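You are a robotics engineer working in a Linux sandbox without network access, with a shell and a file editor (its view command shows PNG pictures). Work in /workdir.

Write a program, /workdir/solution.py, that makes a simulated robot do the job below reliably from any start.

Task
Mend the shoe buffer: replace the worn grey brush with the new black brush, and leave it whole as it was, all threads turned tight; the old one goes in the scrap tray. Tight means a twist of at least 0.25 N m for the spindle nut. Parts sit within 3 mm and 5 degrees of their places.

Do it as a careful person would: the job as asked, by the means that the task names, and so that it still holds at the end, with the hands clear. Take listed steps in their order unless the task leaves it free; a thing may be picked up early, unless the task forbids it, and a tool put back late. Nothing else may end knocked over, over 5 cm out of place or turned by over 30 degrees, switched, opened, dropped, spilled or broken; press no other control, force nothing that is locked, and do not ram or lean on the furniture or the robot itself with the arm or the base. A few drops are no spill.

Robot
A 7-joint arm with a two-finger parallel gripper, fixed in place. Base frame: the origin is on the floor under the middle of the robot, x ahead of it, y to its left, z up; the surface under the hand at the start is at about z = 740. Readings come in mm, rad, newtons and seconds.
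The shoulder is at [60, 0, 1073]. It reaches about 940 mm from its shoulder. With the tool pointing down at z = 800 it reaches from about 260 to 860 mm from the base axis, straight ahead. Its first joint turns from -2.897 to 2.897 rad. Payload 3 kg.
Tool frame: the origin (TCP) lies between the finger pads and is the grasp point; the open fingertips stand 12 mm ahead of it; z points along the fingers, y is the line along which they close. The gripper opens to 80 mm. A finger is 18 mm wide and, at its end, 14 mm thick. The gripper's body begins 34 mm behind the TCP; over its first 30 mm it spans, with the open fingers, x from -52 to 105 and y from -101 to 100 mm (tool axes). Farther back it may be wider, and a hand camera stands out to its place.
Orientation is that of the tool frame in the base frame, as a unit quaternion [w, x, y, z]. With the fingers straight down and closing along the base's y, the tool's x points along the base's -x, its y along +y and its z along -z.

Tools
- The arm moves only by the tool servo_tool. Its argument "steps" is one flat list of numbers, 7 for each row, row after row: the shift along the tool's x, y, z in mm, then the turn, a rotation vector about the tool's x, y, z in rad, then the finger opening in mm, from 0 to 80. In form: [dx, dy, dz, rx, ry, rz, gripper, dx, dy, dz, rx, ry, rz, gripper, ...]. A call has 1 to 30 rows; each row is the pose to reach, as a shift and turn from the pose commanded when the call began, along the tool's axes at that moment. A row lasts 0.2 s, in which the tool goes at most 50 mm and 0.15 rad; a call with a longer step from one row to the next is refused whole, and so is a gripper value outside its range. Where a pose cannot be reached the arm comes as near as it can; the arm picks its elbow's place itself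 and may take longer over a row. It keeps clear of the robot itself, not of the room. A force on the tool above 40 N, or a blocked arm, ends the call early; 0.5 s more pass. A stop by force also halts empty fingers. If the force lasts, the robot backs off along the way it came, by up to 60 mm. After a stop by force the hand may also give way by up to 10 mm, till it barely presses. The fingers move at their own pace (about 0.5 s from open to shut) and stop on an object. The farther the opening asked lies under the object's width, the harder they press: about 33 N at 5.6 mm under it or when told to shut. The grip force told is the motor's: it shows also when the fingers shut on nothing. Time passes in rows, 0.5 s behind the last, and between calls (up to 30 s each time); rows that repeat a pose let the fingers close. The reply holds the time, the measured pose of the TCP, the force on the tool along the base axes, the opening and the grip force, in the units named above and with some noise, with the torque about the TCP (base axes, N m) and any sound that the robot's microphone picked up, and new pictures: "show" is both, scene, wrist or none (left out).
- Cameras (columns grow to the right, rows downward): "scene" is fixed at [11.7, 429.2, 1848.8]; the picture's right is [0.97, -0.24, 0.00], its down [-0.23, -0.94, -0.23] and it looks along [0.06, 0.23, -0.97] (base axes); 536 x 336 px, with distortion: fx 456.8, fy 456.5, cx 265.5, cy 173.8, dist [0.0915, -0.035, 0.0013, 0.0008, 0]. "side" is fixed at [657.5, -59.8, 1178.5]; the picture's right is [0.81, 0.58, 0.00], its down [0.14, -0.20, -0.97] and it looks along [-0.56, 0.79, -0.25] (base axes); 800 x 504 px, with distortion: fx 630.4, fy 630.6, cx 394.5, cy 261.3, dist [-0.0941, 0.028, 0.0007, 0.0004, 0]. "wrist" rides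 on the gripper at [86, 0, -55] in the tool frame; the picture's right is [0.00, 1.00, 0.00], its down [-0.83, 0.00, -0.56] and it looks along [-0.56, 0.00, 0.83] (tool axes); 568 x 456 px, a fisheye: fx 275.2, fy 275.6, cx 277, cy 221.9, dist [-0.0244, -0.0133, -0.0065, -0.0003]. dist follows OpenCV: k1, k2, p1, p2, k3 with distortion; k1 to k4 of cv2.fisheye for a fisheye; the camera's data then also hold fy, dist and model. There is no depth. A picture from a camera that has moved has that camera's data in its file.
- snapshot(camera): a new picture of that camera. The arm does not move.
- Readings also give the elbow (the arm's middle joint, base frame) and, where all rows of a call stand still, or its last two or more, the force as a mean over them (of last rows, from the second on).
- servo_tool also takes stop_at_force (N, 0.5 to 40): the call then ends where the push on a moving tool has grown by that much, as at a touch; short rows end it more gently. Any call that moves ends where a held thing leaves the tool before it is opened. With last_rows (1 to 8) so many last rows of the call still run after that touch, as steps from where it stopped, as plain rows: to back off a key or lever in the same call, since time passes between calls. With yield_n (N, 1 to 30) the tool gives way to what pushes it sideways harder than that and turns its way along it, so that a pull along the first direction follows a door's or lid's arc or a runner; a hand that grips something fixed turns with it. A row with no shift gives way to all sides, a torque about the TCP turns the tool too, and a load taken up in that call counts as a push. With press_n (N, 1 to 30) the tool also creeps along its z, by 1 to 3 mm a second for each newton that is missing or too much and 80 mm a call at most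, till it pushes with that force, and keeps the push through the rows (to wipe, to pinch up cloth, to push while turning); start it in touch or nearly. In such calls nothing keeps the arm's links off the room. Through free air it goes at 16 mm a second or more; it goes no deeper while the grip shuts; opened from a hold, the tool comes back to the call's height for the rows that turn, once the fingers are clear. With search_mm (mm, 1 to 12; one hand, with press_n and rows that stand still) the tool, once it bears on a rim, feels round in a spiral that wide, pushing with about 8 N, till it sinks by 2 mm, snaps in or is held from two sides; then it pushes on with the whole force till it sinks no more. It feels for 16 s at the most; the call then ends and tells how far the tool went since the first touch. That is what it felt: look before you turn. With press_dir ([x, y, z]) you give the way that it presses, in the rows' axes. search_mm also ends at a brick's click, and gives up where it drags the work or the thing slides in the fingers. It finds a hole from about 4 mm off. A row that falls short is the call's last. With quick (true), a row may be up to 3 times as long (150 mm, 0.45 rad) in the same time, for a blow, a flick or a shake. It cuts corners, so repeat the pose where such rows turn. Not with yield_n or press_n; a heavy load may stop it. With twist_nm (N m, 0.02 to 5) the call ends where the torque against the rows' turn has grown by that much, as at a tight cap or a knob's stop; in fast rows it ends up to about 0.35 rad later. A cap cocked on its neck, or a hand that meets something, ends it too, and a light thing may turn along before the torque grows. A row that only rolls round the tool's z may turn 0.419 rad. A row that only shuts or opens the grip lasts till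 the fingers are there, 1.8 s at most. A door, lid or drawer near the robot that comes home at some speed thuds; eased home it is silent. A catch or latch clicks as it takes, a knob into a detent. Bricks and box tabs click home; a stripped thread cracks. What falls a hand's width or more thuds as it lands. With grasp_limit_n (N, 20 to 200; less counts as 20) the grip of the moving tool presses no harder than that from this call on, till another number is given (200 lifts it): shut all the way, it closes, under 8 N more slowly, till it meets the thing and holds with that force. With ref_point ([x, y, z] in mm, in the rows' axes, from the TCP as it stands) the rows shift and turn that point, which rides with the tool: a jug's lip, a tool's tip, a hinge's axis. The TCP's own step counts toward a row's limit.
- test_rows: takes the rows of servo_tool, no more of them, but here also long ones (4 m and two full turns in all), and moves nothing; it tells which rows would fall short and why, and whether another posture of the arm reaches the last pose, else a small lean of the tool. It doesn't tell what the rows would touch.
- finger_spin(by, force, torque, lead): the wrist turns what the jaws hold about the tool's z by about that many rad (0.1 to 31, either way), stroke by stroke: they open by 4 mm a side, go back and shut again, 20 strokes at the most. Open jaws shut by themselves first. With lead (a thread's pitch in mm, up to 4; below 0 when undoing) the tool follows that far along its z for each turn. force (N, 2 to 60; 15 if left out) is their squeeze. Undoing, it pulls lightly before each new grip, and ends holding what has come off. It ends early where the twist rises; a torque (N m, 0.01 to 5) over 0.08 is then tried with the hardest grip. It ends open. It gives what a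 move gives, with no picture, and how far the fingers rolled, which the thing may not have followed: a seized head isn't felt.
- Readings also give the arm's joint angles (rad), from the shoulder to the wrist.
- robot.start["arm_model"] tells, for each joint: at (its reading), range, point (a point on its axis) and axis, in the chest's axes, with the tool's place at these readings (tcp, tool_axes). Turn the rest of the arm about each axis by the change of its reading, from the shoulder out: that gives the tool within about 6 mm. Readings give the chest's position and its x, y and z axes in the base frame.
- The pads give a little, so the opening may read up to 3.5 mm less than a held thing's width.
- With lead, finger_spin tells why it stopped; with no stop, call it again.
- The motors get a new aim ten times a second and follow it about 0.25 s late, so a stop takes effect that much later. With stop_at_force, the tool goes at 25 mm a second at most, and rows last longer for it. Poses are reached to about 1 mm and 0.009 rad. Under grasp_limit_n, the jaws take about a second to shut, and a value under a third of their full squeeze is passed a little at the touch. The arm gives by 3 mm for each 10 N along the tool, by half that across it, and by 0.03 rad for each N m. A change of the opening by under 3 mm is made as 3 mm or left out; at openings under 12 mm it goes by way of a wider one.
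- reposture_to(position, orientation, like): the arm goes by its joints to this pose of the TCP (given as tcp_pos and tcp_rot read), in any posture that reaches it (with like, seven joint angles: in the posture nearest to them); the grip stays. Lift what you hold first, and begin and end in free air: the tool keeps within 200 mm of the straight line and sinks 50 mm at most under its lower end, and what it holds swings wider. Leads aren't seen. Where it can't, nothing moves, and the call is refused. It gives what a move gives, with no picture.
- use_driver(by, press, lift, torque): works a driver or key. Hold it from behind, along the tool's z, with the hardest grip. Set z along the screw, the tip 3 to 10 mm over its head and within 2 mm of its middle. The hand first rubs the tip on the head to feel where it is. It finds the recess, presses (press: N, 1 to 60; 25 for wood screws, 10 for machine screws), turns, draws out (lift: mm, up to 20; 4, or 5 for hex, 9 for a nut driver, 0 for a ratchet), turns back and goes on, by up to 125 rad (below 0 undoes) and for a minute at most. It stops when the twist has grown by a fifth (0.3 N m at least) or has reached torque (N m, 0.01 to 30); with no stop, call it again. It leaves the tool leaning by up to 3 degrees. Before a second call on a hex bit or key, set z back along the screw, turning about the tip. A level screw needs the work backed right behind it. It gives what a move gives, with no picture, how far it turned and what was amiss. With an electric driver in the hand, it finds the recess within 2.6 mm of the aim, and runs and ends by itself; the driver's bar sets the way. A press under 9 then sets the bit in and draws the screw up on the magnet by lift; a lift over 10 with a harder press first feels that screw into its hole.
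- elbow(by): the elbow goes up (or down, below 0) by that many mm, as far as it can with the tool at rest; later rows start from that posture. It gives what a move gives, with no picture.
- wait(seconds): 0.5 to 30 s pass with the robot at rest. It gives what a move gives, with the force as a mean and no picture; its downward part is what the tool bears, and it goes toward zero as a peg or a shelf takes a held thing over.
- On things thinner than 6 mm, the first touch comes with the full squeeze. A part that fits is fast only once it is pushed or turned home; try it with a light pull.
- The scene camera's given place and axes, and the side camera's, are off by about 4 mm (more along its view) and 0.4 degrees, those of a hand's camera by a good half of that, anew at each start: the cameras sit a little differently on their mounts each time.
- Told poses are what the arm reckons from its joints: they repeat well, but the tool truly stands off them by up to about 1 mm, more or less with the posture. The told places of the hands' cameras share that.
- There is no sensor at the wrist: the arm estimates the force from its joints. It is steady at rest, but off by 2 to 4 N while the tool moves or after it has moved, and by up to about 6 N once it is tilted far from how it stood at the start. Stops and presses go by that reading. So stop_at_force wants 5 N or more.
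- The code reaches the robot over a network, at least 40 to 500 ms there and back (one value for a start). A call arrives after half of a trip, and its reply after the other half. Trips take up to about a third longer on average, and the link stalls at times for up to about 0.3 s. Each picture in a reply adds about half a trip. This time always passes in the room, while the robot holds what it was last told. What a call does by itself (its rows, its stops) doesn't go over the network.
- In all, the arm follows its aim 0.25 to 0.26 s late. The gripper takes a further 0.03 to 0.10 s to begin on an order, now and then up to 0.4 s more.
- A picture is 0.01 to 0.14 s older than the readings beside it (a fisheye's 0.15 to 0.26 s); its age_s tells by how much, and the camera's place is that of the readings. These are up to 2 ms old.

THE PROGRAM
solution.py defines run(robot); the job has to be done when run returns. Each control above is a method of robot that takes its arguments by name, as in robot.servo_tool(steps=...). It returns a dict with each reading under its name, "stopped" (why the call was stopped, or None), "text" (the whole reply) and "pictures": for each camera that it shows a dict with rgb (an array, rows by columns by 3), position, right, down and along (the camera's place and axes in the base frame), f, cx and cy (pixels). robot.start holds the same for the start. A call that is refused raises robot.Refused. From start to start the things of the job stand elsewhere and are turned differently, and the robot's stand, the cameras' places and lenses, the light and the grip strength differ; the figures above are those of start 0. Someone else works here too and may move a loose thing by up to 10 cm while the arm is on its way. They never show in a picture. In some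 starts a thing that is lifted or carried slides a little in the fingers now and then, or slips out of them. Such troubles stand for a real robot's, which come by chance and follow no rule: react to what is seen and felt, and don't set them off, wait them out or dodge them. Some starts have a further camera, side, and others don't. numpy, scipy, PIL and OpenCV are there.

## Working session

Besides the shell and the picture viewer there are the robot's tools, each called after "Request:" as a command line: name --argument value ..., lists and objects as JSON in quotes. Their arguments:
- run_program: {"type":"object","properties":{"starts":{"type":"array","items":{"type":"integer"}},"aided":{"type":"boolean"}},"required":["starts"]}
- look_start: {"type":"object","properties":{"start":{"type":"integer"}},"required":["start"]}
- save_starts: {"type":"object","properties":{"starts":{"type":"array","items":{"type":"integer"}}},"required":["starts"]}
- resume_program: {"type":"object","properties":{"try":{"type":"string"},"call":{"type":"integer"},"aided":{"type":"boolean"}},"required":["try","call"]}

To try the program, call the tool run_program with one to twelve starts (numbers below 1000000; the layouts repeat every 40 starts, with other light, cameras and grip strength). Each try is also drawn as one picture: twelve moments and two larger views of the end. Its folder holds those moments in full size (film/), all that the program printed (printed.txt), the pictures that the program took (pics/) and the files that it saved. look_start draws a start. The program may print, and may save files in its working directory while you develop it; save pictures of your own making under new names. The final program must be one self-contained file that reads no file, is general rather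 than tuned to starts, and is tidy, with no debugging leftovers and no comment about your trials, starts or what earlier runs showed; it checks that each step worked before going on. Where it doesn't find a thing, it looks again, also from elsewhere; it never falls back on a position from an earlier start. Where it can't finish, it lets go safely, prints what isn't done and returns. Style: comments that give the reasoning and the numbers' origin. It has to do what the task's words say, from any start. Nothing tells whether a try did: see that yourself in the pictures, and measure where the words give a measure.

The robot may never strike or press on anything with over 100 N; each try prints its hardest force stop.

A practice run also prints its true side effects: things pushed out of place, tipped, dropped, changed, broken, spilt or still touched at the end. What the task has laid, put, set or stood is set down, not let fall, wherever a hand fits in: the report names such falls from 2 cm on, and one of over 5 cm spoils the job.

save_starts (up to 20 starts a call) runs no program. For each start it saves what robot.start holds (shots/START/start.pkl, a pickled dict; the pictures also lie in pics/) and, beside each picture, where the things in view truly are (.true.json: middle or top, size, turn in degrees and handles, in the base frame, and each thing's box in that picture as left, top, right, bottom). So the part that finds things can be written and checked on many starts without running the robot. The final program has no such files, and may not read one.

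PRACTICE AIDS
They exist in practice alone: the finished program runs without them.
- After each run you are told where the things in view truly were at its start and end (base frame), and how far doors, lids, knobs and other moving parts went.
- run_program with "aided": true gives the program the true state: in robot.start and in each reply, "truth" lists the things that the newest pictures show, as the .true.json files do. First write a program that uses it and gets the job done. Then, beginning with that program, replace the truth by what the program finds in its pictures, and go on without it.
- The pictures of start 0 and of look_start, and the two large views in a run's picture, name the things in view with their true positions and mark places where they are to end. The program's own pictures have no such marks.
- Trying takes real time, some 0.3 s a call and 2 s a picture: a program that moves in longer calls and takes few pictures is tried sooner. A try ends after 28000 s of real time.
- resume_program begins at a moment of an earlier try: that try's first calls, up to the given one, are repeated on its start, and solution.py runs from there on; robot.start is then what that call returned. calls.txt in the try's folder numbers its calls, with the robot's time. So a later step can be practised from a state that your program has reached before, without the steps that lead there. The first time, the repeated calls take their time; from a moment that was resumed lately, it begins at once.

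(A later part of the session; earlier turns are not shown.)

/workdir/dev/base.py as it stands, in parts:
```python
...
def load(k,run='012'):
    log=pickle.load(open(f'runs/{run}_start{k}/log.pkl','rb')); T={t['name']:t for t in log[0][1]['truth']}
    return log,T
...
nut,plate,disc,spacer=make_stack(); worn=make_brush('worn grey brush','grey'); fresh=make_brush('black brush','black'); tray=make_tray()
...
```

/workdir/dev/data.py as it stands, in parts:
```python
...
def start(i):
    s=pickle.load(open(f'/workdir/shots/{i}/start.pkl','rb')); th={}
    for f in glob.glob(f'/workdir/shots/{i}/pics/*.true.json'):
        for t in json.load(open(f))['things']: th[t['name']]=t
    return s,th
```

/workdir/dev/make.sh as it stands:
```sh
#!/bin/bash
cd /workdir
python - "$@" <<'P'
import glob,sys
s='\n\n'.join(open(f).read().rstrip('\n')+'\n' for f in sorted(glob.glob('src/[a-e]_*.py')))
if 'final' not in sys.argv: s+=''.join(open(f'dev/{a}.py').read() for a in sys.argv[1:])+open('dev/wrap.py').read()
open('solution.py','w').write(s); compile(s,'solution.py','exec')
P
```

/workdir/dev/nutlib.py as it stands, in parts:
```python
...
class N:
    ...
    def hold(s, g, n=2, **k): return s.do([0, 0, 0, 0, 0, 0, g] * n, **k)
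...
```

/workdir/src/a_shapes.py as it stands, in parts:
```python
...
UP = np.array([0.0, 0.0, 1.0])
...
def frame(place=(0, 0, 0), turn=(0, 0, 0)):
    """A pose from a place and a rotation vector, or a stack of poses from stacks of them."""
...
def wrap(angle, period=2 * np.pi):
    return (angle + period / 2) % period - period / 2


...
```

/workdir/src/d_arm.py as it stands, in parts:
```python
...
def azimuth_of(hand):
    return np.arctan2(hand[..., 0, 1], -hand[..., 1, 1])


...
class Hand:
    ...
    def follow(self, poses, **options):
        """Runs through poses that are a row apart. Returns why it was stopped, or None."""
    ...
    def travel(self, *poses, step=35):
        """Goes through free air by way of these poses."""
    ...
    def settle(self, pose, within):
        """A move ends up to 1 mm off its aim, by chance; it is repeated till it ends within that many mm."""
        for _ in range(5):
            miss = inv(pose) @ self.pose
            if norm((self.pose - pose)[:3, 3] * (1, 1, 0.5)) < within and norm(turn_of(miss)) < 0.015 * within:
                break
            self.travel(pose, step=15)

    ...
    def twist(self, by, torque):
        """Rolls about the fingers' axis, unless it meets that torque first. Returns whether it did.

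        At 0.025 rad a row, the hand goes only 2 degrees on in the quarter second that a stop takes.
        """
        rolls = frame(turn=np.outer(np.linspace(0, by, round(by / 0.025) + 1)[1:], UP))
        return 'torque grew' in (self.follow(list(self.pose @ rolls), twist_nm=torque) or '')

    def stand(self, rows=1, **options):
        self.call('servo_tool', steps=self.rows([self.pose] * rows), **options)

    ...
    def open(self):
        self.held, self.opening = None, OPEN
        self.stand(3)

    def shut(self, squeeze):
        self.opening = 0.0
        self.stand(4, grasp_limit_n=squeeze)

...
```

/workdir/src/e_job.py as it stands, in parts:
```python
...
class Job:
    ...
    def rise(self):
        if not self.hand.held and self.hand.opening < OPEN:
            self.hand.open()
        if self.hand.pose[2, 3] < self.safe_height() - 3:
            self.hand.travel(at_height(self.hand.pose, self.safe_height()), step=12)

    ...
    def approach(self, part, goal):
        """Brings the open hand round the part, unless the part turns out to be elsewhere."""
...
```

```bash
cd /workdir; cat > dev/persist.py <<'E'

# ======== dev: long tightening with a log of the true yaw
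def persist(job, strokes=24):
    hand = job.hand
    def yaw():
        hand.stand(show='wrist'); T = {t['name']: t for t in hand.reply['truth']}
        return (T['spindle nut']['yaw'] - T['clamp plate']['yaw']) if 'clamp plate' in T else np.nan, T['spindle nut']['yaw'], T['spindle nut']['centre']
    job.approach(job.nut, 'spindle'); hold = hand.pose
    _, y, c = yaw(); total = 0
    out = f'yaw {y} off {np.round(hold[:2, 3] - c[:2], 1)}:'
    for stroke in range(strokes):
        hand.shut(job.nut.squeeze); grip = hand.reply['gripper_force']; a = azimuth_of(hand.pose)
        s1 = hand.twist(0.15, 0.5); a1 = np.degrees(wrap(a - azimuth_of(hand.pose)))
        rolls = frame(turn=np.outer(np.linspace(0, 0.4, 9)[1:], UP))
        s2 = hand.follow(list(hand.pose @ rolls), twist_nm=1.2)
        hand.open(); _, y2, _ = yaw(); total += (y2 - y + 180) % 360 - 180; y = y2
        out += f" {'S' if s1 else 'p'}{a1:.0f}{'' if not s2 else 'T' if 'torque' in s2 else 'F'}({total:.0f})"
        hand.travel(hold @ frame(turn=(0.0, -0.45, 0.3, -0.2, 0.15)[(stroke + 1) % 5] * UP))
    print(out, 'end yaw', y, 'grip', grip)
    job.tight = True; job.rise()
Job.tighten = persist
E
python - <<'P'
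import re
s=open('/workdir/dev/mkresume.py').read(); print(len(s))
P
grep -n "tighten\|run_down" runs/040_start2021/trace.txt | cut -c1-170 | head -20; grep -n "spin" runs/040_start2029/trace.txt | grep run_down | cut -c1-200
```

```text
1612
279:199 655.5 move.mount.run_down.spin [790.  180.1 913.1] az 87 t -0.7 F [-1.3  1.1 -0.2] w 55.5 |  fingers rolled: 19.548 strokes: 7
280:200 656.9 move.mount.run_down.rise.open [790.  180.1 913.1] az 87 t -0.7 F [-1.2  1.   0. ] w 70.5 |  
281:201 658.3 move.mount.run_down.rise.travel [790.1 179.9 944.9] az 87 t -0.7 F [-1.8  0.3 -1.5] w 70.5 |  
283:202 660.3 move.mount.run_down.approach.travel [789.7 181.7 945.9] az 106 t -0.1 F [-1.1  0.4 -1. ] w 70.5 |  
284:203 661.1 move.mount.run_down.approach.relocate.look.look [789.7 181.2 946.1] az 106 t -0.0 F [-1.2  0.4 -0.8] w 70.5 |  
286:204 662.2 move.mount.run_down.approach.close_in.travel [791.  180.9 958.4] az 106 t -0.1 F [-1.9  0.3 -2.5] w 70.5 |  
287:205 663.0 move.mount.run_down.approach.close_in.relocate.look.look [791.  181.  958.3] az 106 t -0.0 F [-1.8  0.2 -2.5] w 70.5 |  
289:206 667.0 move.mount.run_down.approach.close_in.feel [791.3 180.9 913.7] az 105 t -0.0 F [ 0.5 -0.2 -1.4] w 70.5 |  
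290:207 731.2 move.mount.run_down.spin [789.9 180.1 910.5] az 85 t 0.4 F [ 0.8  0.  -1.9] w 57.5 |  fingers rolled: 16.057 strokes: 6
291:208 732.6 move.mount.run_down.rise.open [790.  180.1 910.5] az 85 t 0.4 F [ 0.9  0.1 -1.9] w 69.5 |  
292:209 734.0 move.mount.run_down.rise.travel [789.8 180.  944.5] az 85 t 0.4 F [ 0.2  0.3 -2.1] w 69.5 |  
294:210 736.0 move.mount.run_down.approach.travel [790.9 181.1 946.4] az 103 t -0.4 F [-0.4 -0.2 -1.3] w 69.5 |  
295:211 736.8 move.mount.run_down.approach.relocate.look.look [790.9 181.2 946.3] az 103 t -0.4 F [-0.4 -0.1 -1.3] w 69.5 |  
297:212 737.9 move.mount.run_down.approach.close_in.travel [791.3 181.7 956. ] az 103 t 0.3 F [-0.6  0.  -2.1] w 69.5 |  
298:213 738.7 move.mount.run_down.approach.close_in.relocate.look.look [791.3 181.8 956. ] az 103 t 0.3 F [-0.4  0.  -2.1] w 69.5 |  
300:214 742.9 move.mount.run_down.approach.close_in.feel [791.  180.7 910.8] az 103 t 0.1 F [-0.1 -0.1 -1. ] w 69.5 |  
301:215 781.8 move.mount.run_down.spin [790.  180.3 910.5] az 142 t 0.0 F [ 0.1  0.2 -2.2] w 56.2 | the twist at the wrist rose to the torque asked for fingers rolled: 3.
307:219 787.1 tighten.approach.travel [790.5 181.3 946.1] az 144 t -0.0 F [ 0.9  0.2 -1.7] w 70.2 |  
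308:220 787.8 tighten.approach.relocate.look.look [790.5 181.4 946.1] az 144 t -0.0 F [ 0.9  0.  -1.6] w 70.2 |  
310:221 789.0 tighten.approach.close_in.travel [791.6 181.2 954.7] az 144 t -0.0 F [-0.3  0.7 -1.4] w 70.2 |  
291:203 700.1 move.mount.run_down.spin [690.3 129.9 913.9] az 63 t -0.5 F [-2.  -0.2 -0.7] w 57.0 |  fingers rolled: 20.246 strokes: 7
302:211 776.7 move.mount.run_down.spin [689.9 129.5 911.7] az 60 t 0.4 F [-2.1 -0.4 -0.6] w 55.6 |  fingers rolled: 16.406 strokes: 6
313:219 823.7 move.mount.run_down.spin [689.9 129.1 911. ] az -107 t -0.8 F [-1.6 -0.5  0.4] w 56.3 | the twist at the wrist rose to the torque asked for fingers rolled: 1.134 strokes: 4 stopped: the 
```

```bash
cd /workdir; python dev/mkresume.py 040_start2021 218 persist 2>&1 | tail -3; tail -5 solution.py | cut -c1-150
```

```text
    except Exception:
        say(traceback.format_exc()); print(traceback.format_exc()[-600:])
    finally:
        say('cpu %.0f s' % (time.process_time() - t00))
        pickle.dump(dict(start=strip(robot.start), log=log), open('log.pkl', 'wb'))
```

Request:
resume_program --try "040_start2021" --call 218 --aided true

```text
start 2021: the program ran to its end; ended at 1049 s after 153 calls; force stops 0; side effects: none; picture: runs/059_start2021/film.png
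truly, at the start (base frame, mm): black brush middle [890.0, 30.0, 759.0], turned -83.0 degrees; spindle spacer middle [790.0, 180.0, 848.0], turned -90.0 degrees; polishing disc middle [790.0, 180.0, 871.0], turned -90.0 degrees; clamp plate middle [790.0, 180.0, 891.0], turned -90.0 degrees; spindle nut middle [790.0, 180.0, 905.0], turned -90.0 degrees; worn grey brush middle [790.0, 180.0, 821.0], turned -90.0 degrees; scrap top [715.0, -10.0, 744.0], turned -90.0 degrees
truly, at the end (base frame, mm): black brush middle [790.0, 180.0, 821.0], turned -91.0 degrees; spindle spacer middle [790.0, 180.0, 848.0], turned -91.0 degrees; polishing disc middle [790.0, 180.0, 871.0], turned -89.0 degrees; clamp plate middle [790.0, 180.0, 891.0], turned -91.0 degrees; spindle nut middle [790.0, 180.0, 905.0], turned 179.0 degrees; worn grey brush middle [717.0, -10.0, 763.0], turned -120.0 degrees; scrap top [715.0, -10.0, 744.0], turned -90.0 degrees; scrap tray middle [715.0, -10.0, 752.0], turned -90.0 degrees; shoe buffer leaflet middle [1097.0, 162.0, 873.0], turned -87.0 degrees
yaw -53.0 off [0.  1.9]: p8(-11) p8(-34) p9(-59) p9(-60) S1(-83) S1(-83) S1(-83) p9(-89) p9(-89) S2(-90) S3(-102) p8(-102) S1(-102) S0(-102) S3(-102) p9(-102) p8(-102) S2(-103) S-0(-103) S7(-103) p8(-104) p8(-104) S1(-105) S0(-128) end yaw 179.0 grip 41.2
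Done
```

```bash
cd /workdir; grep -n "persist" runs/059_start2021/trace.txt | sed -n 8,40p | cut -c1-200; cat > dev/persist.py <<'E'

# ======== dev: long tightening with a log of the true yaw
def persist(job, strokes=36):
    hand = job.hand
    def yaw():
        hand.stand(show='wrist'); T = {t['name']: t for t in hand.reply['truth']}
        return T['spindle nut']['yaw'], T['spindle nut']['centre']
    job.approach(job.nut, 'spindle'); hold = hand.pose
    if abs(hand.joints[6]) > 1.6:
        hold = hold @ frame(turn=(np.clip(hand.joints[6], -1.6, 1.6) - hand.joints[6]) * UP); hand.travel(hold)
    y, c = yaw(); total = (y - Y0[0] + 180) % 360 - 180
    out = f'rel {total} off {np.round(hold[:2, 3] - c[:2], 1)} j7 {hand.joints[6]}:'
    for stroke in range(strokes):
        kind = 'ABC'[stroke % 3]
        by, rows = dict(A=(0.4, 8), B=(0.8, 2), C=(1.0, 10))[kind]
        hand.shut(job.nut.squeeze); grip = hand.reply['gripper_force']; a = azimuth_of(hand.pose)
        s1 = hand.twist(0.15, 0.5); a1 = np.degrees(wrap(a - azimuth_of(hand.pose)))
        rolls = frame(turn=np.outer(np.linspace(0, by, rows + 1)[1:], UP))
        s2 = hand.follow(list(hand.pose @ rolls), twist_nm=1.3)
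        hand.open(); y2, _ = yaw(); total += (y2 - y + 180) % 360 - 180; y = y2
        out += f" {'S' if s1 else 'p'}{kind}{'' if not s2 else 'T' if 'torque' in s2 else 'F'}({total:.0f})"
        hand.travel(hold @ frame(turn=(0.0, -0.65, -0.1, -0.4, -0.25)[(stroke + 1) % 5] * UP))
    print(out, 'end yaw', y, 'grip', grip)
    job.tight = True; job.rise()
Job.tighten = persist
Y0 = [0]
_run0 = run
def run(robot):
    Y0[0] = next((t['yaw'] for t in robot.start['truth'] if t['name'] == 'spindle nut'), 0)
    _run0(robot)
E
dev/make.sh persist; grep -n "Traceback\|^def run" solution.py
```

```text
11:  8 797.3 persist.shut [789.2 180.8 910.9] az 143 t 0.1 F [-3.9 -3.7 -0.9] w 36.2 |  
12:  9 799.7 persist.twist [789.3 180.9 910.8] az 135 t 0.0 F [-4.2 -3.3 -0.4] w 36.2 |  
13: 10 802.9 persist [789.7 181.5 910.7] az 113 t -0.1 F [-2.6 -1.5  2.1] w 37.0 |  
14: 11 804.2 persist.open [789.9 182.  911.1] az 112 t -0.1 F [ 0.7  1.  -0.9] w 70.0 |  
15: 12 805.0 persist.yaw [789.9 182.  911.1] az 112 t -0.1 F [ 0.8  1.1 -1. ] w 70.0 |  
16: 13 807.6 persist.travel [790.  181.7 912.2] az 169 t -0.3 F [-0.3  0.3 -1.1] w 70.0 |  
17: 14 809.4 persist.shut [789.8 180.3 911.7] az 169 t -0.2 F [-2.3 -3.3 -0.9] w 37.0 |  
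18: 15 811.4 persist.twist [789.8 180.3 911.7] az 161 t -0.1 F [-2.5 -3.7 -2.1] w 37.0 |  
19: 16 813.8 persist [790.8 180.  911.6] az 138 t -0.1 F [ 0.  -4.3  0. ] w 36.2 |  
20: 17 816.0 persist.open [790.7 179.9 911.6] az 138 t -0.1 F [ 0.2  0.  -1.2] w 70.2 |  
21: 18 816.8 persist.yaw [790.7 179.9 911.6] az 138 t -0.1 F [ 0.3  0.  -1.2] w 70.2 |  
22: 19 818.0 persist.travel [789.3 184.1 911.9] az 126 t 0.1 F [ 0.   0.3 -1.6] w 70.2 |  
23: 20 819.5 persist.shut [788.1 182.9 911.9] az 126 t 0.2 F [-7.5 -2.9  0.6] w 37.0 |  
24: 21 821.5 persist.twist [788.5 183.2 911.9] az 118 t 0.2 F [-5.3 -1.3 -1.4] w 37.0 |  
25: 22 823.9 persist [789.9 184.6 911.9] az 95 t -0.0 F [ 3.  -0.3 -1. ] w 37.0 |  
26: 23 825.7 persist.open [789.9 184.6 911.9] az 95 t -0.0 F [-0.5 -0.6 -0.9] w 70.0 |  
27: 24 826.5 persist.yaw [789.9 184.6 911.8] az 95 t -0.0 F [-0.6 -0.7 -0.9] w 70.0 |  
28: 25 829.1 persist.travel [789.5 181.6 912.5] az 155 t 0.2 F [-1.1  0.1 -2.3] w 70.0 |  
29: 26 830.6 persist.shut [788.9 180.7 912. ] az 155 t 0.3 F [-3.3 -3.  -1.9] w 37.0 |  
30: 27 833.0 persist.twist [789.4 180.6 912.2] az 147 t 0.0 F [ 0.3 -3.4 -1.5] w 36.5 |  
31: 28 835.8 persist [789.3 181.3 912.2] az 124 t -0.1 F [-0.6 -2.   0.3] w 37.0 |  
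32: 29 837.2 persist.open [789.4 181.3 911.9] az 124 t 0.2 F [-0.2 -0.4  0.7] w 70.0 |  
33: 30 837.9 persist.yaw [789.3 181.4 912. ] az 124 t 0.2 F [-0.3 -0.4  0.6] w 70.0 |  
34: 31 839.2 persist.travel [790.3 181.6 911.9] az 135 t -0.1 F [-0.5 -0.2 -2.2] w 70.0 |  
35: 32 840.7 persist.shut [789.7 180.8 911.3] az 135 t -0.0 F [-7.6 -3.   0.5] w 36.8 |  
36: 33 841.9 persist.twist [790.  180.5 911.4] az 134 t 0.1 F [ 1.3  0.1 -1.6] w 37.0 | stopped in row 3: the torque grew by the amount asked; the c stopped in row 3: the torque grew by the amount ask
37: 34 844.2 persist [790.1 180.6 911.2] az 111 t 0.1 F [ 0.2  0.6 -0.7] w 37.0 |  
38: 35 845.6 persist.open [790.1 180.6 911.2] az 111 t 0.1 F [-0.1  0.8 -0.7] w 70.0 |  
39: 36 846.4 persist.yaw [790.1 180.6 911.2] az 111 t 0.1 F [-0.2  0.9 -0.9] w 70.0 |  
40: 37 848.2 persist.travel [789.9 181.8 911.5] az 143 t 0.1 F [-0.1  0.2 -2.1] w 70.0 |  
41: 38 849.8 persist.shut [789.4 181.  911.3] az 144 t 0.2 F [-4.7 -3.1 -1.2] w 36.5 |  
42: 39 850.8 persist.twist [789.5 181.  911.4] az 143 t 0.0 F [ 1.3  0.  -0.8] w 36.8 | stopped in row 3: the torque grew by the amount asked; the c stopped in row 3: the torque grew by the amount ask
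43: 40 853.6 persist [789.9 181.1 911.4] az 121 t -0.3 F [ 4.3  0.2 -3.6] w 36.2 |  
1479:def run(robot):
1515:def run(robot):
1523:def run(robot):
```

```bash
cd /workdir; python - <<'P'
s=open('dev/persist.py').read()
s=s.replace("        hand.travel(hold @ frame(turn=(0.0, -0.65, -0.1, -0.4, -0.25)[(stroke + 1) % 5] * UP))","        nxt = hold @ frame(turn=(0.0, -0.65, -0.1, -0.4, -0.25)[(stroke + 1) % 5] * UP); hand.travel(nxt); hand.settle(nxt, 1.0)")
s=s.replace("a = azimuth_of(hand.pose)\n","a = azimuth_of(hand.pose); w = hand.width\n")
open('dev/persist.py','w').write(s)
P
dev/make.sh persist
```

```text
(no output)
```

Request:
run_program --starts '[3006,3012,2029,2021,3000,3003,3009,3015,3018,3024,3031,3036]' --aided true

```text
start 3006: the program ran to its end; ended at 1393 s after 459 calls; force stops 0; side effects: none; picture: runs/060_start3006/film.png
truly, at the start (base frame, mm): black brush middle [713.0, 110.0, 759.0], turned 74.0 degrees; polishing disc middle [640.0, 230.0, 871.0], turned -90.0 degrees; clamp plate middle [640.0, 230.0, 891.0], turned -90.0 degrees; spindle nut middle [640.0, 230.0, 905.0], turned -90.0 degrees; worn grey brush middle [640.0, 230.0, 821.0], turned -90.0 degrees; scrap top [565.0, 40.0, 744.0], turned -90.0 degrees; scrap tray middle [565.0, 40.0, 752.0], turned -90.0 degrees
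truly, at the end (base frame, mm): black brush middle [640.0, 230.0, 821.0], turned 90.0 degrees; polishing disc middle [640.0, 230.0, 871.0], turned -91.0 degrees; clamp plate middle [640.0, 230.0, 891.0], turned -91.0 degrees; spindle nut middle [640.0, 230.0, 905.0], turned -145.0 degrees; worn grey brush middle [565.0, 40.0, 763.0], turned -105.0 degrees; scrap top [565.0, 40.0, 744.0], turned -90.0 degrees; scrap tray middle [565.0, 40.0, 752.0], turned -90.0 degrees; shoe buffer leaflet middle [926.0, 184.0, 873.0], turned -87.0 degrees
Setback: the spindle nut needs another grip
rel 25.0 off [-0.8 -0.3] j7 -0.796: SA(25) SB(24) SC(24) pA(24) pB(24) SC(23) SA(23) SB(23) SC(23) pA(23) SB(19) pC(19) SA(19) SB(-8) pC(-8) SA(-8) SB(-21) pC(-22) SA(-22) SB(-40) SC(-40) pA(-40) SB(-39) pC(-40) pA(-40) SB(-40) pC(-55) SA(-55) pB(-55) SC(-55) SA(-55) SB(-55) pC(-55) pA(-55) SB(-55) pC(-55) end yaw -145.0 grip 40.7
Done: the black brush is on, the nut is tight and the worn brush is in the tray.

start 3012: the program ran to its end; ended at 1463 s after 471 calls; force stops 0; side effects: none; picture: runs/060_start3012/film.png
truly, at the start (base frame, mm): black brush middle [765.0, 341.0, 759.0], turned -171.0 degrees; polishing disc middle [640.0, 380.0, 871.0], turned -90.0 degrees; clamp plate middle [640.0, 380.0, 891.0], turned -90.0 degrees; spindle nut middle [640.0, 380.0, 905.0], turned -90.0 degrees; worn grey brush middle [640.0, 380.0, 821.0], turned -90.0 degrees; scrap top [565.0, 190.0, 744.0], turned -90.0 degrees
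truly, at the end (base frame, mm): black brush middle [640.0, 380.0, 821.0], turned 180.0 degrees; polishing disc middle [640.0, 380.0, 871.0], turned -90.0 degrees; clamp plate middle [640.0, 380.0, 891.0], turned -90.0 degrees; spindle nut middle [640.0, 380.0, 905.0], turned 154.0 degrees; worn grey brush middle [565.0, 192.0, 763.0], turned -120.0 degrees; scrap top [565.0, 190.0, 744.0], turned -90.0 degrees; scrap tray middle [565.0, 190.0, 752.0], turned -90.0 degrees; shoe buffer leaflet middle [948.0, 457.0, 873.0], turned -87.0 degrees
Setback: the black brush needs another grip
rel -41.0 off [ 0.2 -1.4] j7 -1.684: pA(-41) pB(-46) SC(-46) pA(-46) SB(-49) SC(-49) SA(-49) SB(-49) pC(-55) pA(-55) SB(-73) SC(-73) SA(-73) pB(-77) pC(-77) SA(-77) SB(-77) SC(-77) SA(-77) pB(-91) SC(-91) pA(-103) SB(-116) SC(-116) SA(-116) SB(-116) pC(-116) SA(-116) SB(-116) pC(-116) SA(-116) pB(-116) pC(-116) SA(-116) pB(-116) SC(-116) end yaw 154.0 grip 35.4
Done: the black brush is on, the nut is tight and the worn brush is in the tray.

start 2029: the program ran to its end; ended at 1273 s after 450 calls; force stops 1, the hardest at 40 N; side effects: none; picture: runs/060_start2029/film.png
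truly, at the start (base frame, mm): black brush middle [794.0, -198.0, 759.0], turned 95.0 degrees; polishing disc middle [690.0, 130.0, 871.0], turned -90.0 degrees; clamp plate middle [690.0, 130.0, 891.0], turned -90.0 degrees; spindle nut middle [690.0, 130.0, 905.0], turned -90.0 degrees; worn grey brush middle [690.0, 130.0, 821.0], turned -90.0 degrees; scrap top [615.0, -60.0, 744.0], turned -90.0 degrees
truly, at the end (base frame, mm): black brush middle [690.0, 130.0, 821.0], turned 90.0 degrees; polishing disc middle [690.0, 130.0, 871.0], turned -90.0 degrees; clamp plate middle [690.0, 130.0, 891.0], turned -90.0 degrees; spindle nut middle [690.0, 130.0, 905.0], turned -103.0 degrees; worn grey brush middle [615.0, -61.0, 763.0], turned -106.0 degrees; scrap top [615.0, -60.0, 744.0], turned -90.0 degrees; scrap tray middle [615.0, -60.0, 752.0], turned -90.0 degrees; shoe buffer leaflet middle [946.0, 278.0, 873.0], turned -100.0 degrees
rel 14.0 off [0.5 1.3] j7 -0.347: SA(14) pB(14) pC(14) SA(14) pB(-13) SC(-13) SA(-13) SB(-13) SC(-13) pA(-13) SB(-13) SC(-13) SA(-13) pB(-13) pC(-13) SA(-13) SB(-13) SC(-13) SA(-13) pB(-13) SC(-13) pA(-13) SB(-13) SC(-13) SA(-13) SB(-13) SC(-13) SA(-13) SB(-13) pC(-13) SA(-13) pB(-13) SC(-13) pA(-13) pB(-13) SC(-13) end yaw -103.0 grip 36.7
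Done: the black brush is on, the nut is tight and the worn brush is in the tray.

start 2021: the program ran to its end; ended at 1184 s after 442 calls; force stops 0; side effects: none; picture: runs/060_start2021/film.png
truly, at the start (base frame, mm): black brush middle [890.0, 30.0, 759.0], turned -83.0 degrees; spindle spacer middle [790.0, 180.0, 848.0], turned -90.0 degrees; polishing disc middle [790.0, 180.0, 871.0], turned -90.0 degrees; clamp plate middle [790.0, 180.0, 891.0], turned -90.0 degrees; spindle nut middle [790.0, 180.0, 905.0], turned -90.0 degrees; worn grey brush middle [790.0, 180.0, 821.0], turned -90.0 degrees; scrap top [715.0, -10.0, 744.0], turned -90.0 degrees
truly, at the end (base frame, mm): black brush middle [790.0, 180.0, 821.0], turned -91.0 degrees; spindle spacer middle [790.0, 180.0, 848.0], turned -90.0 degrees; polishing disc middle [790.0, 180.0, 871.0], turned -90.0 degrees; clamp plate middle [790.0, 180.0, 891.0], turned -91.0 degrees; spindle nut middle [790.0, 180.0, 905.0], turned -177.0 degrees; worn grey brush middle [719.0, -10.0, 763.0], turned -120.0 degrees; scrap top [715.0, -10.0, 744.0], turned -90.0 degrees; scrap tray middle [715.0, -10.0, 752.0], turned -90.0 degrees; shoe buffer leaflet middle [1097.0, 162.0, 873.0], turned -87.0 degrees
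rel 10.0 off [0.3 1. ] j7 0.349: pA(-22) SB(-24) pC(-76) pA(-76) pB(-77) SC(-77) SA(-77) SB(-78) pC(-78) pA(-78) SB(-78) SC(-78) SA(-78) SB(-78) pC(-78) SA(-79) SB(-79) SC(-78) SA(-78) pB(-87) SC(-87) pA(-87) pB(-87) SC(-87) pA(-87) SB(-87) pC(-87) pA(-87) SB(-87) SC(-87) SA(-87) pB(-87) pC(-87) SA(-87) SB(-87) SC(-87) end yaw -177.0 grip 40.6
Done: the black brush is on, the nut is tight and the worn brush is in the tray.

start 3000: the program ran to its end; ended at 1200 s after 448 calls; force stops 0; side effects: none; picture: runs/060_start3000/film.png
truly, at the start (base frame, mm): black brush middle [271.0, 790.0, 759.0], turned 78.0 degrees; spindle spacer middle [70.0, 690.0, 848.0], turned 0.0 degrees; polishing disc middle [70.0, 690.0, 871.0], turned 0.0 degrees; clamp plate middle [70.0, 690.0, 891.0], turned 0.0 degrees; spindle nut middle [70.0, 690.0, 905.0], turned 0.0 degrees; worn grey brush middle [70.0, 690.0, 821.0], turned 0.0 degrees; scrap top [260.0, 615.0, 744.0], turned 0.0 degrees
truly, at the end (base frame, mm): black brush middle [71.0, 690.0, 821.0], turned 90.0 degrees; spindle spacer middle [70.0, 690.0, 848.0], turned -1.0 degrees; polishing disc middle [70.0, 690.0, 871.0], turned 1.0 degrees; clamp plate middle [70.0, 690.0, 891.0], turned 0.0 degrees; spindle nut middle [70.0, 690.0, 905.0], turned -120.0 degrees; worn grey brush middle [261.0, 616.0, 763.0], turned -15.0 degrees; scrap top [260.0, 615.0, 744.0], turned 0.0 degrees; scrap tray middle [260.0, 615.0, 752.0], turned 0.0 degrees; shoe buffer leaflet middle [-35.0, 962.0, 873.0], turned -1.0 degrees
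Setback: the spindle nut has been moved
rel -112.0 off [-1.4  1.5] j7 1.281: pA(-120) SB(-120) SC(-120) SA(-120) SB(-120) SC(-119) pA(-120) SB(-120) SC(-120) SA(-120) SB(-120) SC(-120) pA(-120) SB(-120) SC(-120) SA(-120) SB(-119) SC(-120) SA(-120) SB(-120) SC(-120) SA(-120) SB(-120) SC(-120) SA(-120) SB(-120) SC(-120) pA(-120) SB(-120) SC(-120) SA(-120) pB(-120) pC(-120) SA(-120) SB(-119) SC(-120) end yaw -120.0 grip 45.7
Done: the black brush is on, the nut is tight and the worn brush is in the tray.

start 3003: the program ran to its end; ended at 1249 s after 471 calls; force stops 0; side effects: none; picture: runs/060_start3003/film.png
truly, at the start (base frame, mm): black brush middle [424.0, 706.0, 759.0], turned -152.0 degrees; spindle spacer middle [70.0, 690.0, 848.0], turned 0.0 degrees; polishing disc middle [70.0, 690.0, 871.0], turned 0.0 degrees; clamp plate middle [70.0, 690.0, 891.0], turned 0.0 degrees; spindle nut middle [70.0, 690.0, 905.0], turned 0.0 degrees; worn grey brush middle [70.0, 690.0, 821.0], turned 0.0 degrees; scrap top [260.0, 615.0, 744.0], turned 0.0 degrees
truly, at the end (base frame, mm): black brush middle [70.0, 690.0, 821.0], turned 180.0 degrees; spindle spacer middle [70.0, 690.0, 848.0], turned 0.0 degrees; polishing disc middle [70.0, 690.0, 871.0], turned -1.0 degrees; clamp plate middle [70.0, 690.0, 891.0], turned 0.0 degrees; spindle nut middle [70.0, 690.0, 905.0], turned -112.0 degrees; worn grey brush middle [250.0, 618.0, 763.0], turned -26.0 degrees; scrap top [260.0, 615.0, 744.0], turned 0.0 degrees; shoe buffer leaflet middle [-45.0, 909.0, 873.0], turned 17.0 degrees; scrap tray middle [260.0, 615.0, 752.0], turned 0.0 degrees
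Setback: the polishing disc has been moved
rel -45.0 off [ 0.9 -2.5] j7 0.867: SA(-45) SB(-76) SC(-76) pA(-76) SB(-90) SC(-90) pA(-90) SB(-99) SC(-98) pA(-98) pB(-98) SC(-98) pA(-99) SB(-104) SC(-104) pA(-104) SB(-104) SC(-104) SA(-104) SB(-104) pC(-104) SA(-104) SB(-104) pC(-104) SA(-104) pB(-111) SC(-111) SA(-112) pB(-112) SC(-112) SA(-112) SB(-112) SC(-112) SA(-112) SB(-112) SC(-112) end yaw -112.0 grip 44.3
Done: the black brush is on, the nut is tight and the worn brush is in the tray.

start 3009: the program ran to its end; ended at 1342 s after 440 calls; force stops 0; side effects: none; picture: runs/060_start3009/film.png
truly, at the start (base frame, mm): black brush middle [922.0, 75.0, 759.0], turned 152.0 degrees; polishing disc middle [740.0, 280.0, 871.0], turned -90.0 degrees; clamp plate middle [740.0, 280.0, 891.0], turned -90.0 degrees; spindle nut middle [740.0, 280.0, 905.0], turned -90.0 degrees; worn grey brush middle [740.0, 280.0, 821.0], turned -90.0 degrees; scrap top [665.0, 90.0, 744.0], turned -90.0 degrees
truly, at the end (base frame, mm): black brush middle [740.0, 280.0, 821.0], turned 90.0 degrees; polishing disc middle [740.0, 281.0, 871.0], turned -90.0 degrees; clamp plate middle [740.0, 280.0, 891.0], turned -90.0 degrees; spindle nut middle [740.0, 280.0, 905.0], turned 178.0 degrees; worn grey brush middle [666.0, 91.0, 763.0], turned -120.0 degrees; scrap top [665.0, 90.0, 744.0], turned -90.0 degrees; scrap tray middle [665.0, 90.0, 752.0], turned -90.0 degrees; shoe buffer leaflet middle [1018.0, 387.0, 873.0], turned -87.0 degrees
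rel -44.0 off [1.4 0.6] j7 -0.49: SA(-44) pB(-92) SC(-92) SA(-92) SB(-92) pC(-92) SA(-92) pB(-92) SC(-92) SA(-92) pB(-92) SC(-92) pA(-92) SB(-92) SC(-92) pA(-92) SB(-92) pC(-92) SA(-92) SB(-92) pC(-92) SA(-92) SB(-92) SC(-92) SA(-92) pB(-92) pC(-92) SA(-92) SB(-92) SC(-92) pA(-92) pB(-92) SC(-92) SA(-92) SB(-92) pC(-92) end yaw 178.0 grip 39.5
Done: the black brush is on, the nut is tight and the worn brush is in the tray.

start 3015: the program ran to its end; ended at 1356 s after 439 calls; force stops 1, the hardest at 40 N; side effects: none; picture: runs/060_start3015/film.png
truly, at the start (base frame, mm): black brush middle [587.0, -563.0, 759.0], turned -55.0 degrees; polishing disc middle [686.0, -361.0, 871.0], turned -135.0 degrees; clamp plate middle [686.0, -361.0, 891.0], turned -135.0 degrees; spindle nut middle [686.0, -361.0, 905.0], turned -135.0 degrees; worn grey brush middle [686.0, -361.0, 821.0], turned -135.0 degrees; scrap top [499.0, -442.0, 744.0], turned -135.0 degrees; scrap tray middle [499.0, -442.0, 752.0], turned -135.0 degrees
truly, at the end (base frame, mm): black brush middle [686.0, -361.0, 821.0], turned -46.0 degrees; polishing disc middle [686.0, -361.0, 871.0], turned -135.0 degrees; clamp plate middle [686.0, -360.0, 891.0], turned -135.0 degrees; spindle nut middle [686.0, -361.0, 905.0], turned -150.0 degrees; worn grey brush middle [499.0, -442.0, 763.0], turned -149.0 degrees; scrap top [499.0, -442.0, 744.0], turned -135.0 degrees; scrap tray middle [499.0, -442.0, 752.0], turned -135.0 degrees; shoe buffer leaflet middle [955.0, -507.0, 873.0], turned -129.0 degrees
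Setback: the spindle spacer has left the fingers
rel 81.0 off [ 0.  -0.1] j7 0.546: SA(58) SB(45) pC(45) SA(44) SB(21) SC(20) pA(20) SB(8) SC(8) SA(8) SB(-2) SC(-3) SA(-3) SB(-3) pC(-3) SA(-3) SB(-6) SC(-6) SA(-6) SB(-7) SC(-7) SA(-7) SB(-7) SC(-7) SA(-8) SB(-7) SC(-8) SA(-8) SB(-14) SC(-14) SA(-14) SB(-15) SC(-15) SA(-15) SB(-15) SC(-15) end yaw -150.0 grip 44.1
Done: the black brush is on, the nut is tight and the worn brush is in the tray.

start 3018: the program ran to its end; ended at 1180 s after 433 calls; force stops 0; side effects: none; picture: runs/060_start3018/film.png
truly, at the start (base frame, mm): black brush middle [626.0, 544.0, 759.0], turned 166.0 degrees; spindle spacer middle [396.0, 651.0, 848.0], turned -45.0 degrees; polishing disc middle [396.0, 651.0, 871.0], turned -45.0 degrees; clamp plate middle [396.0, 651.0, 891.0], turned -45.0 degrees; spindle nut middle [396.0, 651.0, 905.0], turned -45.0 degrees; worn grey brush middle [396.0, 651.0, 821.0], turned -45.0 degrees; scrap top [477.0, 463.0, 744.0], turned -45.0 degrees
truly, at the end (base frame, mm): black brush middle [396.0, 651.0, 821.0], turned 135.0 degrees; spindle spacer middle [396.0, 651.0, 848.0], turned -43.0 degrees; polishing disc middle [396.0, 651.0, 871.0], turned -45.0 degrees; clamp plate middle [396.0, 650.0, 891.0], turned -45.0 degrees; spindle nut middle [396.0, 651.0, 905.0], turned -135.0 degrees; worn grey brush middle [479.0, 464.0, 763.0], turned -59.0 degrees; scrap top [477.0, 463.0, 744.0], turned -45.0 degrees; scrap tray middle [477.0, 463.0, 752.0], turned -45.0 degrees; shoe buffer leaflet middle [668.0, 836.0, 873.0], turned -45.0 degrees
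rel 17.0 off [ 0.  -0.5] j7 -0.578: pA(-14) pB(-62) SC(-62) pA(-62) SB(-90) SC(-90) pA(-90) SB(-90) pC(-90) SA(-90) pB(-90) SC(-90) SA(-90) pB(-90) SC(-90) pA(-90) SB(-90) SC(-90) pA(-90) SB(-90) pC(-90) SA(-90) SB(-90) pC(-90) SA(-90) pB(-90) SC(-90) pA(-90) SB(-90) SC(-90) pA(-90) SB(-90) SC(-90) SA(-90) SB(-90) SC(-90) end yaw -135.0 grip 35.4
Done: the black brush is on, the nut is tight and the worn brush is in the tray.

start 3024: the program ran to its end; ended at 1213 s after 446 calls; force stops 0; side effects: none; picture: runs/060_start3024/film.png
truly, at the start (base frame, mm): black brush middle [662.0, -13.0, 759.0], turned -1.0 degrees; polishing disc middle [690.0, 330.0, 871.0], turned -90.0 degrees; clamp plate middle [690.0, 330.0, 891.0], turned -90.0 degrees; spindle nut middle [690.0, 330.0, 905.0], turned -90.0 degrees; worn grey brush middle [690.0, 330.0, 821.0], turned -90.0 degrees; scrap top [615.0, 140.0, 744.0], turned -90.0 degrees
truly, at the end (base frame, mm): black brush middle [690.0, 330.0, 821.0], turned 90.0 degrees; polishing disc middle [690.0, 331.0, 871.0], turned -90.0 degrees; clamp plate middle [690.0, 330.0, 891.0], turned -91.0 degrees; spindle nut middle [690.0, 330.0, 905.0], turned -152.0 degrees; worn grey brush middle [616.0, 140.0, 763.0], turned -136.0 degrees; scrap top [615.0, 140.0, 744.0], turned -90.0 degrees; shoe buffer leaflet middle [911.0, 340.0, 873.0], turned -89.0 degrees; scrap tray middle [615.0, 140.0, 752.0], turned -90.0 degrees
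rel 41.0 off [-0.2  1.6] j7 0.166: pA(9) SB(-26) SC(-26) SA(-26) pB(-26) SC(-26) pA(-26) SB(-41) pC(-41) SA(-41) pB(-44) pC(-44) SA(-44) pB(-44) SC(-44) SA(-44) SB(-44) SC(-44) pA(-44) SB(-44) SC(-44) SA(-44) SB(-56) SC(-56) SA(-56) SB(-56) pC(-56) SA(-56) SB(-61) SC(-61) SA(-61) SB(-61) pC(-61) SA(-61) SB(-62) SC(-62) end yaw -152.0 grip 33.2
Done: the black brush is on, the nut is tight and the worn brush is in the tray.

start 3031: the program ran to its end; ended at 1267 s after 469 calls; force stops 0; side effects: none; picture: runs/060_start3031/film.png
truly, at the start (base frame, mm): black brush middle [924.0, 174.0, 759.0], turned -138.0 degrees; spindle spacer middle [740.0, 380.0, 848.0], turned -90.0 degrees; polishing disc middle [740.0, 380.0, 871.0], turned -90.0 degrees; clamp plate middle [740.0, 380.0, 891.0], turned -90.0 degrees; spindle nut middle [740.0, 380.0, 905.0], turned -90.0 degrees; worn grey brush middle [740.0, 380.0, 821.0], turned -90.0 degrees; scrap top [665.0, 190.0, 744.0], turned -90.0 degrees
truly, at the end (base frame, mm): black brush middle [740.0, 380.0, 821.0], turned -90.0 degrees; spindle spacer middle [740.0, 380.0, 848.0], turned -92.0 degrees; polishing disc middle [740.0, 380.0, 871.0], turned 89.0 degrees; clamp plate middle [740.0, 380.0, 891.0], turned -91.0 degrees; spindle nut middle [740.0, 380.0, 905.0], turned -175.0 degrees; worn grey brush middle [666.0, 190.0, 763.0], turned -82.0 degrees; scrap top [665.0, 190.0, 744.0], turned -90.0 degrees; shoe buffer leaflet middle [954.0, 513.0, 873.0], turned -77.0 degrees; scrap tray middle [665.0, 190.0, 752.0], turned -90.0 degrees
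Setback: the polishing disc has left the fingers
Setback: the clamp plate has left the fingers
rel -15.0 off [-0.5  0.2] j7 -0.681: pA(-21) SB(-39) pC(-39) SA(-46) SB(-85) pC(-85) SA(-85) SB(-85) pC(-85) SA(-85) pB(-85) SC(-85) SA(-85) pB(-85) SC(-85) SA(-85) SB(-85) SC(-85) pA(-85) SB(-85) SC(-85) SA(-85) SB(-85) pC(-85) SA(-85) SB(-85) SC(-85) SA(-85) pB(-85) SC(-85) pA(-85) SB(-85) SC(-85) pA(-85) SB(-85) pC(-85) end yaw -175.0 grip 37.1
Done: the black brush is on, the nut is tight and the worn brush is in the tray.

start 3036: the program ran to its end; ended at 1282 s after 466 calls; force stops 0; side effects: none; picture: runs/060_start3036/film.png
truly, at the start (base frame, mm): black brush middle [731.0, 127.0, 759.0], turned 167.0 degrees; polishing disc middle [640.0, 380.0, 871.0], turned -90.0 degrees; clamp plate middle [640.0, 380.0, 891.0], turned -90.0 degrees; spindle nut middle [640.0, 380.0, 905.0], turned -90.0 degrees; worn grey brush middle [640.0, 380.0, 821.0], turned -90.0 degrees; scrap top [565.0, 190.0, 744.0], turned -90.0 degrees
truly, at the end (base frame, mm): black brush middle [640.0, 380.0, 821.0], turned -179.0 degrees; polishing disc middle [639.0, 380.0, 871.0], turned -90.0 degrees; clamp plate middle [640.0, 380.0, 891.0], turned -90.0 degrees; spindle nut middle [640.0, 380.0, 905.0], turned -165.0 degrees; worn grey brush middle [566.0, 190.0, 763.0], turned -120.0 degrees; scrap top [565.0, 190.0, 744.0], turned -90.0 degrees; shoe buffer leaflet middle [882.0, 514.0, 873.0], turned -72.0 degrees; scrap tray middle [565.0, 190.0, 752.0], turned -90.0 degrees
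Setback: the fingers shut to 0.0 mm, which is not the spindle nut
rel -40.0 off [ 0.9 -0.2] j7 -1.648: pA(-40) SB(-40) pC(-56) SA(-56) SB(-75) SC(-75) SA(-75) SB(-75) pC(-75) SA(-75) SB(-75) SC(-75) pA(-75) pB(-75) SC(-75) SA(-75) SB(-75) pC(-75) pA(-75) SB(-75) pC(-75) SA(-75) SB(-75) pC(-75) SA(-75) SB(-75) SC(-75) SA(-75) pB(-75) SC(-75) pA(-75) SB(-75) pC(-75) pA(-75) SB(-75) pC(-75) end yaw -165.0 grip 35.6
Done: the black brush is on, the nut is tight and the worn brush is in the tray.
```

```bash
cd /workdir; cp candidate_043.py solution.py; tail -3 runs/060_start2029/calls.txt; tail -2 runs/060_start3015/calls.txt; grep -n "stopped\|force" runs/060_start2029/trace.txt runs/060_start3015/trace.txt | grep -v "torque\|feel" | cut -c1-330; grep -il "crack" runs/060_*/trace.txt; grep -h "sound" runs/060_*/trace.txt | cut -c1-200 | head -5
cat > dev/x2.py <<'E'

# ======== dev: undo proof and running starts
def experiment(job):
    hand = job.hand; st = dict(y=None, total=0)
    def yaw():
        hand.stand(show='wrist'); y = next(t for t in hand.reply['truth'] if t['name'] == 'spindle nut')['yaw']
        p = next(t for t in hand.reply['truth'] if t['name'] == 'clamp plate')['yaw']
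        st['total'] = (y - p + 180) % 360 - 180 if st['y'] is None else st['total'] + (y - st['y'] + 180) % 360 - 180
        st['y'] = y; return round(st['total'])
    job.approach(job.nut, 'spindle'); hold = hand.pose
    hold = hold @ frame(turn=-hand.joints[6] * UP)
    def to(a):
        p = hold @ frame(turn=a * UP); hand.open(); hand.travel(p); hand.settle(p, 0.8)
    def roll(by, step, **k):
        rolls = list(hand.pose @ frame(turn=np.outer(np.linspace(0, by, int(np.ceil(abs(by) / step)) + 1)[1:], UP)))
        return hand.follow(rolls, **k)
    print('start', yaw())
    out = 'undo:'
    for k in range(4):
        to(0.1 * k); hand.shut(job.nut.squeeze); out += f' w{hand.width}'
        s = roll(-0.3, 0.025, twist_nm=0.25); out += f" {'S' if s else 'p'}({yaw()})"
    print(out)
    for k in range(5):
        out = f'round {k}: undo'
        for _ in range(6):
            y0 = st['total']; to(0.7); hand.shut(job.nut.squeeze); roll(-1.2, 0.4); hand.open(); out += f' {yaw()}'
            if st['total'] > 20: break
        to(-1.4); hand.shut(job.nut.squeeze); j = hand.joints[6]
        s = roll(2.7, 0.4 if k != 3 else 0.1); out += f" | run j7 {j}->{hand.joints[6]} {s} F {hand.reply['contact_force']}"; hand.open(); out += f' ({yaw()})'
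        for _ in range(2):
            to(-1.0); hand.shut(job.nut.squeeze); s = roll(1.6, 0.4); hand.open(); out += f' {s or ""}({yaw()})'
        print(out)
    job.tight = True
E
python - <<'P'
import pickle
L=pickle.load(open('/workdir/runs/060_start2029/log.pkl','rb'))['log']; print([(l[0],l[1]) for l in L[-4:]])
P
```

```text
448 1270.5 s servo_tool
449 1272.0 s servo_tool
450 1273.4 s servo_tool
438 1354.0 s servo_tool
439 1355.7 s servo_tool
runs/060_start2029/trace.txt:46: 33 242.6 move.take.unscrew.spin [689.8 129.7 923. ] az 54 t -0.5 F [-0.5 -0.2 -0.4] w 37.4 | it has come off its thread and is still held fingers rolled: -6.981 strokes: 3 stopped: it has come off its thread and is still held
runs/060_start2029/trace.txt:193:134 480.0 move.mount.slide_on.press_down [689.5 134.3 857.2] az -78 t 45.2 F [-1.1 -2.2 -1. ] w 31.1 | stopped in row 3: it sank and bears again, or is held from t stopped in row 3: it sank and bears again, or is held from two sides; the commanded pose is now the measured one
runs/060_start2029/trace.txt:268:188 609.5 move.mount.slide_on.press_down [689.  130.  918.4] az -16 t -0.0 F [-2.6 -0.3  0.7] w 37.1 | stopped in row 3: it sank and bears again, or is held from t stopped in row 3: it sank and bears again, or is held from two sides; the commanded pose is now the measured one
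runs/060_start2029/trace.txt:352:262 929.9 persist.shut [691.  130.5 909. ] az -141 t -0.0 F [-1.8 -0.4  0.8] w 38.8 | stopped in row 1: the force on the tool passed its limit at  stops so far: 1, the hardest at 40 N stopped in row 1: the force on the tool passed its limit at 40 N (the readings are from after the stop); the comm
runs/060_start3015/trace.txt:46: 33 258.3 move.take.unscrew.spin [ 685.7 -360.6  922.7] az -2 t 0.2 F [-0.6 -0.6 -1.3] w 36.4 | it has come off its thread and is still held fingers rolled: -9.948 strokes: 4 stopped: it has come off its thread and is still held
runs/060_start3015/trace.txt:120: 84 389.8 move.park.lay.travel [ 596.6 -239.8  912.9] az -120 t 45.3 F [-1.5 -3.2 -0.2] w 15.2 | stopped in row 3: the held thing left the tool; the commande heard: thud stopped in row 3: the held thing left the tool; the commanded pose is now the measured one
runs/060_start3015/trace.txt:177:122 495.8 move.mount.open [ 685.6 -359.4  841. ] az -86 t 44.8 F [-1.5 -3.2  1.6] w 58.2 | stopped in row 1: the force on the tool passed its limit at  stops so far: 1, the hardest at 40 N stopped in row 1: the force on the tool passed its limit at 40 N (the readings are from after the stop); the
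runs/060_start3015/trace.txt:224:155 588.5 move.mount.slide_on.press_down [ 686.5 -360.7  887.8] az -154 t -0.4 F [-0.3 -1.3  0.3] w 34.8 | stopped in row 3: it sank and bears again, or is held from t stops so far: 1, the hardest at 40 N stopped in row 3: it sank and bears again, or is held from two sides; the commanded pose is 
[(447, 'persist.yaw'), (448, 'persist.travel'), (449, 'persist.rise.travel'), (450, 'withdraw.travel')]
```

```bash
cd /workdir; sed -n 168,182p runs/060_start3015/trace.txt | cut -c1-220; sed -n 345,356p runs/060_start2029/trace.txt | cut -c1-200; python dev/mkresume.py 060_start2029 449 x2 2>&1 | tail -3
```

```text
116 475.8 move.measure_grip.look.look [ 588.3 -560.4  972.7] az -95 t 44.8 F [-1.1 -2.1 -2.5] w 35.2 |  
       locate_held black brush [ 588.8 -563.2  933.1] lean 0.1 share 0.96 in tool [-25.9  -0.9  30. ] err [ 0.8 -0.2  1.1] yaw 0.1 true tilt 0
       plan 8 feasible 2 best 0.08 0.2s
117 479.8 move.mount.carry.travel [ 685.3 -358.8  970.8] az -85 t 44.9 F [-1.4 -1.7 -1.5] w 35.2 |  
118 480.9 move.mount.measure_grip.look.look [ 685.3 -358.9  970.6] az -85 t 44.9 F [-1.4 -1.8 -1.3] w 35.2 |  
       locate_held black brush [ 686.2 -361.6  931. ] lean 0.2 share 0.95 in tool [-26.   -0.9  30. ] err [ 1.2 -0.5  1. ] yaw 0.7 true tilt 0
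119 483.6 move.mount.slide_on.settle.travel [ 685.2 -359.3  955.3] az -86 t 45.0 F [ 0.  -1.3 -0.8] w 35.2 |  
120 487.7 move.mount.slide_on.feel [ 686.  -358.9  926.6] az -86 t 44.3 F [-0.9 -2.4 -1.4] w 35.2 |  
121 494.7 move.mount.slide_on.feel [ 686.3 -358.7  841.9] az -86 t 44.8 F [ 0.6 -1.6  2.3] w 35.2 |  
122 495.8 move.mount.open [ 685.6 -359.4  841. ] az -86 t 44.8 F [-1.5 -3.2  1.6] w 58.2 | stopped in row 1: the force on the tool passed its limit at  stops so far: 1, the hardest at 40 N stopped in row 1: the force on 
123 498.8 move.mount.rise.travel [ 685.5 -358.8  944.5] az -86 t 44.8 F [-1.7 -1.8 -1.3] w 70.2 |  stops so far: 1, the hardest at 40 N
124 499.9 move.mount.relocate.look.look [ 685.5 -358.7  944.3] az -86 t 44.8 F [-1.8 -1.8 -1.2] w 70.2 |  stops so far: 1, the hardest at 40 N
       locate_on_spindle black brush [ 687.2 -360.7  801.9] lean 0.0 share 0.73 err [ 1.2  0.3 -0.1] yaw 1.0 true tilt 0
       plan 384 feasible 12 best 0.66 1.3s
125 504.2 move.take.approach.travel [ 627.2 -228.8  949.6] az -116 t 45.1 F [-0.6 -1.9 -0.1] w 70.2 |  stops so far: 1, the hardest at 40 N
255 918.3 persist.settle.travel [690.2 131.8 909.7] az -109 t -0.2 F [-0.7 -1.  -0.7] w 70.3 |  
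256 920.0 persist.shut [690.6 131.6 910.2] az -110 t 0.0 F [ 3.3 -1.  -4.5] w 37.1 |  
257 922.4 persist.twist [690.6 131.1 910.9] az -117 t 0.1 F [-10.2  -1.   16.3] w 36.4 | stopped in row 7: the torque grew by the amount asked; the c stopped in row 7: the torque grew by the amount as
258 925.2 persist [691.3 130.7 911.1] az -139 t 0.1 F [ 3.9 -0.6 -0.9] w 37.1 |  
259 927.1 persist.open [691.2 130.6 911.3] az -139 t 0.0 F [-1.9 -0.5 -0.2] w 70.0 |  
260 927.9 persist.yaw [691.2 130.7 911.4] az -139 t 0.0 F [-2.  -0.5 -0.2] w 70.0 |  
261 929.0 persist.travel [690.2 131.6 908.5] az -141 t 0.0 F [-0.7 -0.5 -0.9] w 70.0 |  
262 929.9 persist.shut [691.  130.5 909. ] az -141 t -0.0 F [-1.8 -0.4  0.8] w 38.8 | stopped in row 1: the force on the tool passed its limit at  stops so far: 1, the hardest at 40 N stopped in row 1
263 931.8 persist.twist [691.1 130.5 909.2] az -148 t 0.1 F [ 2.7  2.2 -4.6] w 36.4 | stopped in row 7: the torque grew by the amount asked; the c stops so far: 1, the hardest at 40 N stopped in row 7
264 933.6 persist [691.5 129.5 909.5] az 167 t -0.0 F [-2.9 -2.   1. ] w 37.4 |  stops so far: 1, the hardest at 40 N
265 935.0 persist.open [691.6 130.5 909.4] az 167 t 0.1 F [-1.8 -0.7  0.1] w 70.3 |  stops so far: 1, the hardest at 40 N
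266 935.9 persist.yaw [691.7 130.5 909.5] az 167 t 0.1 F [-1.8 -0.8  0.1] w 70.3 |  stops so far: 1, the hardest at 40 N
```

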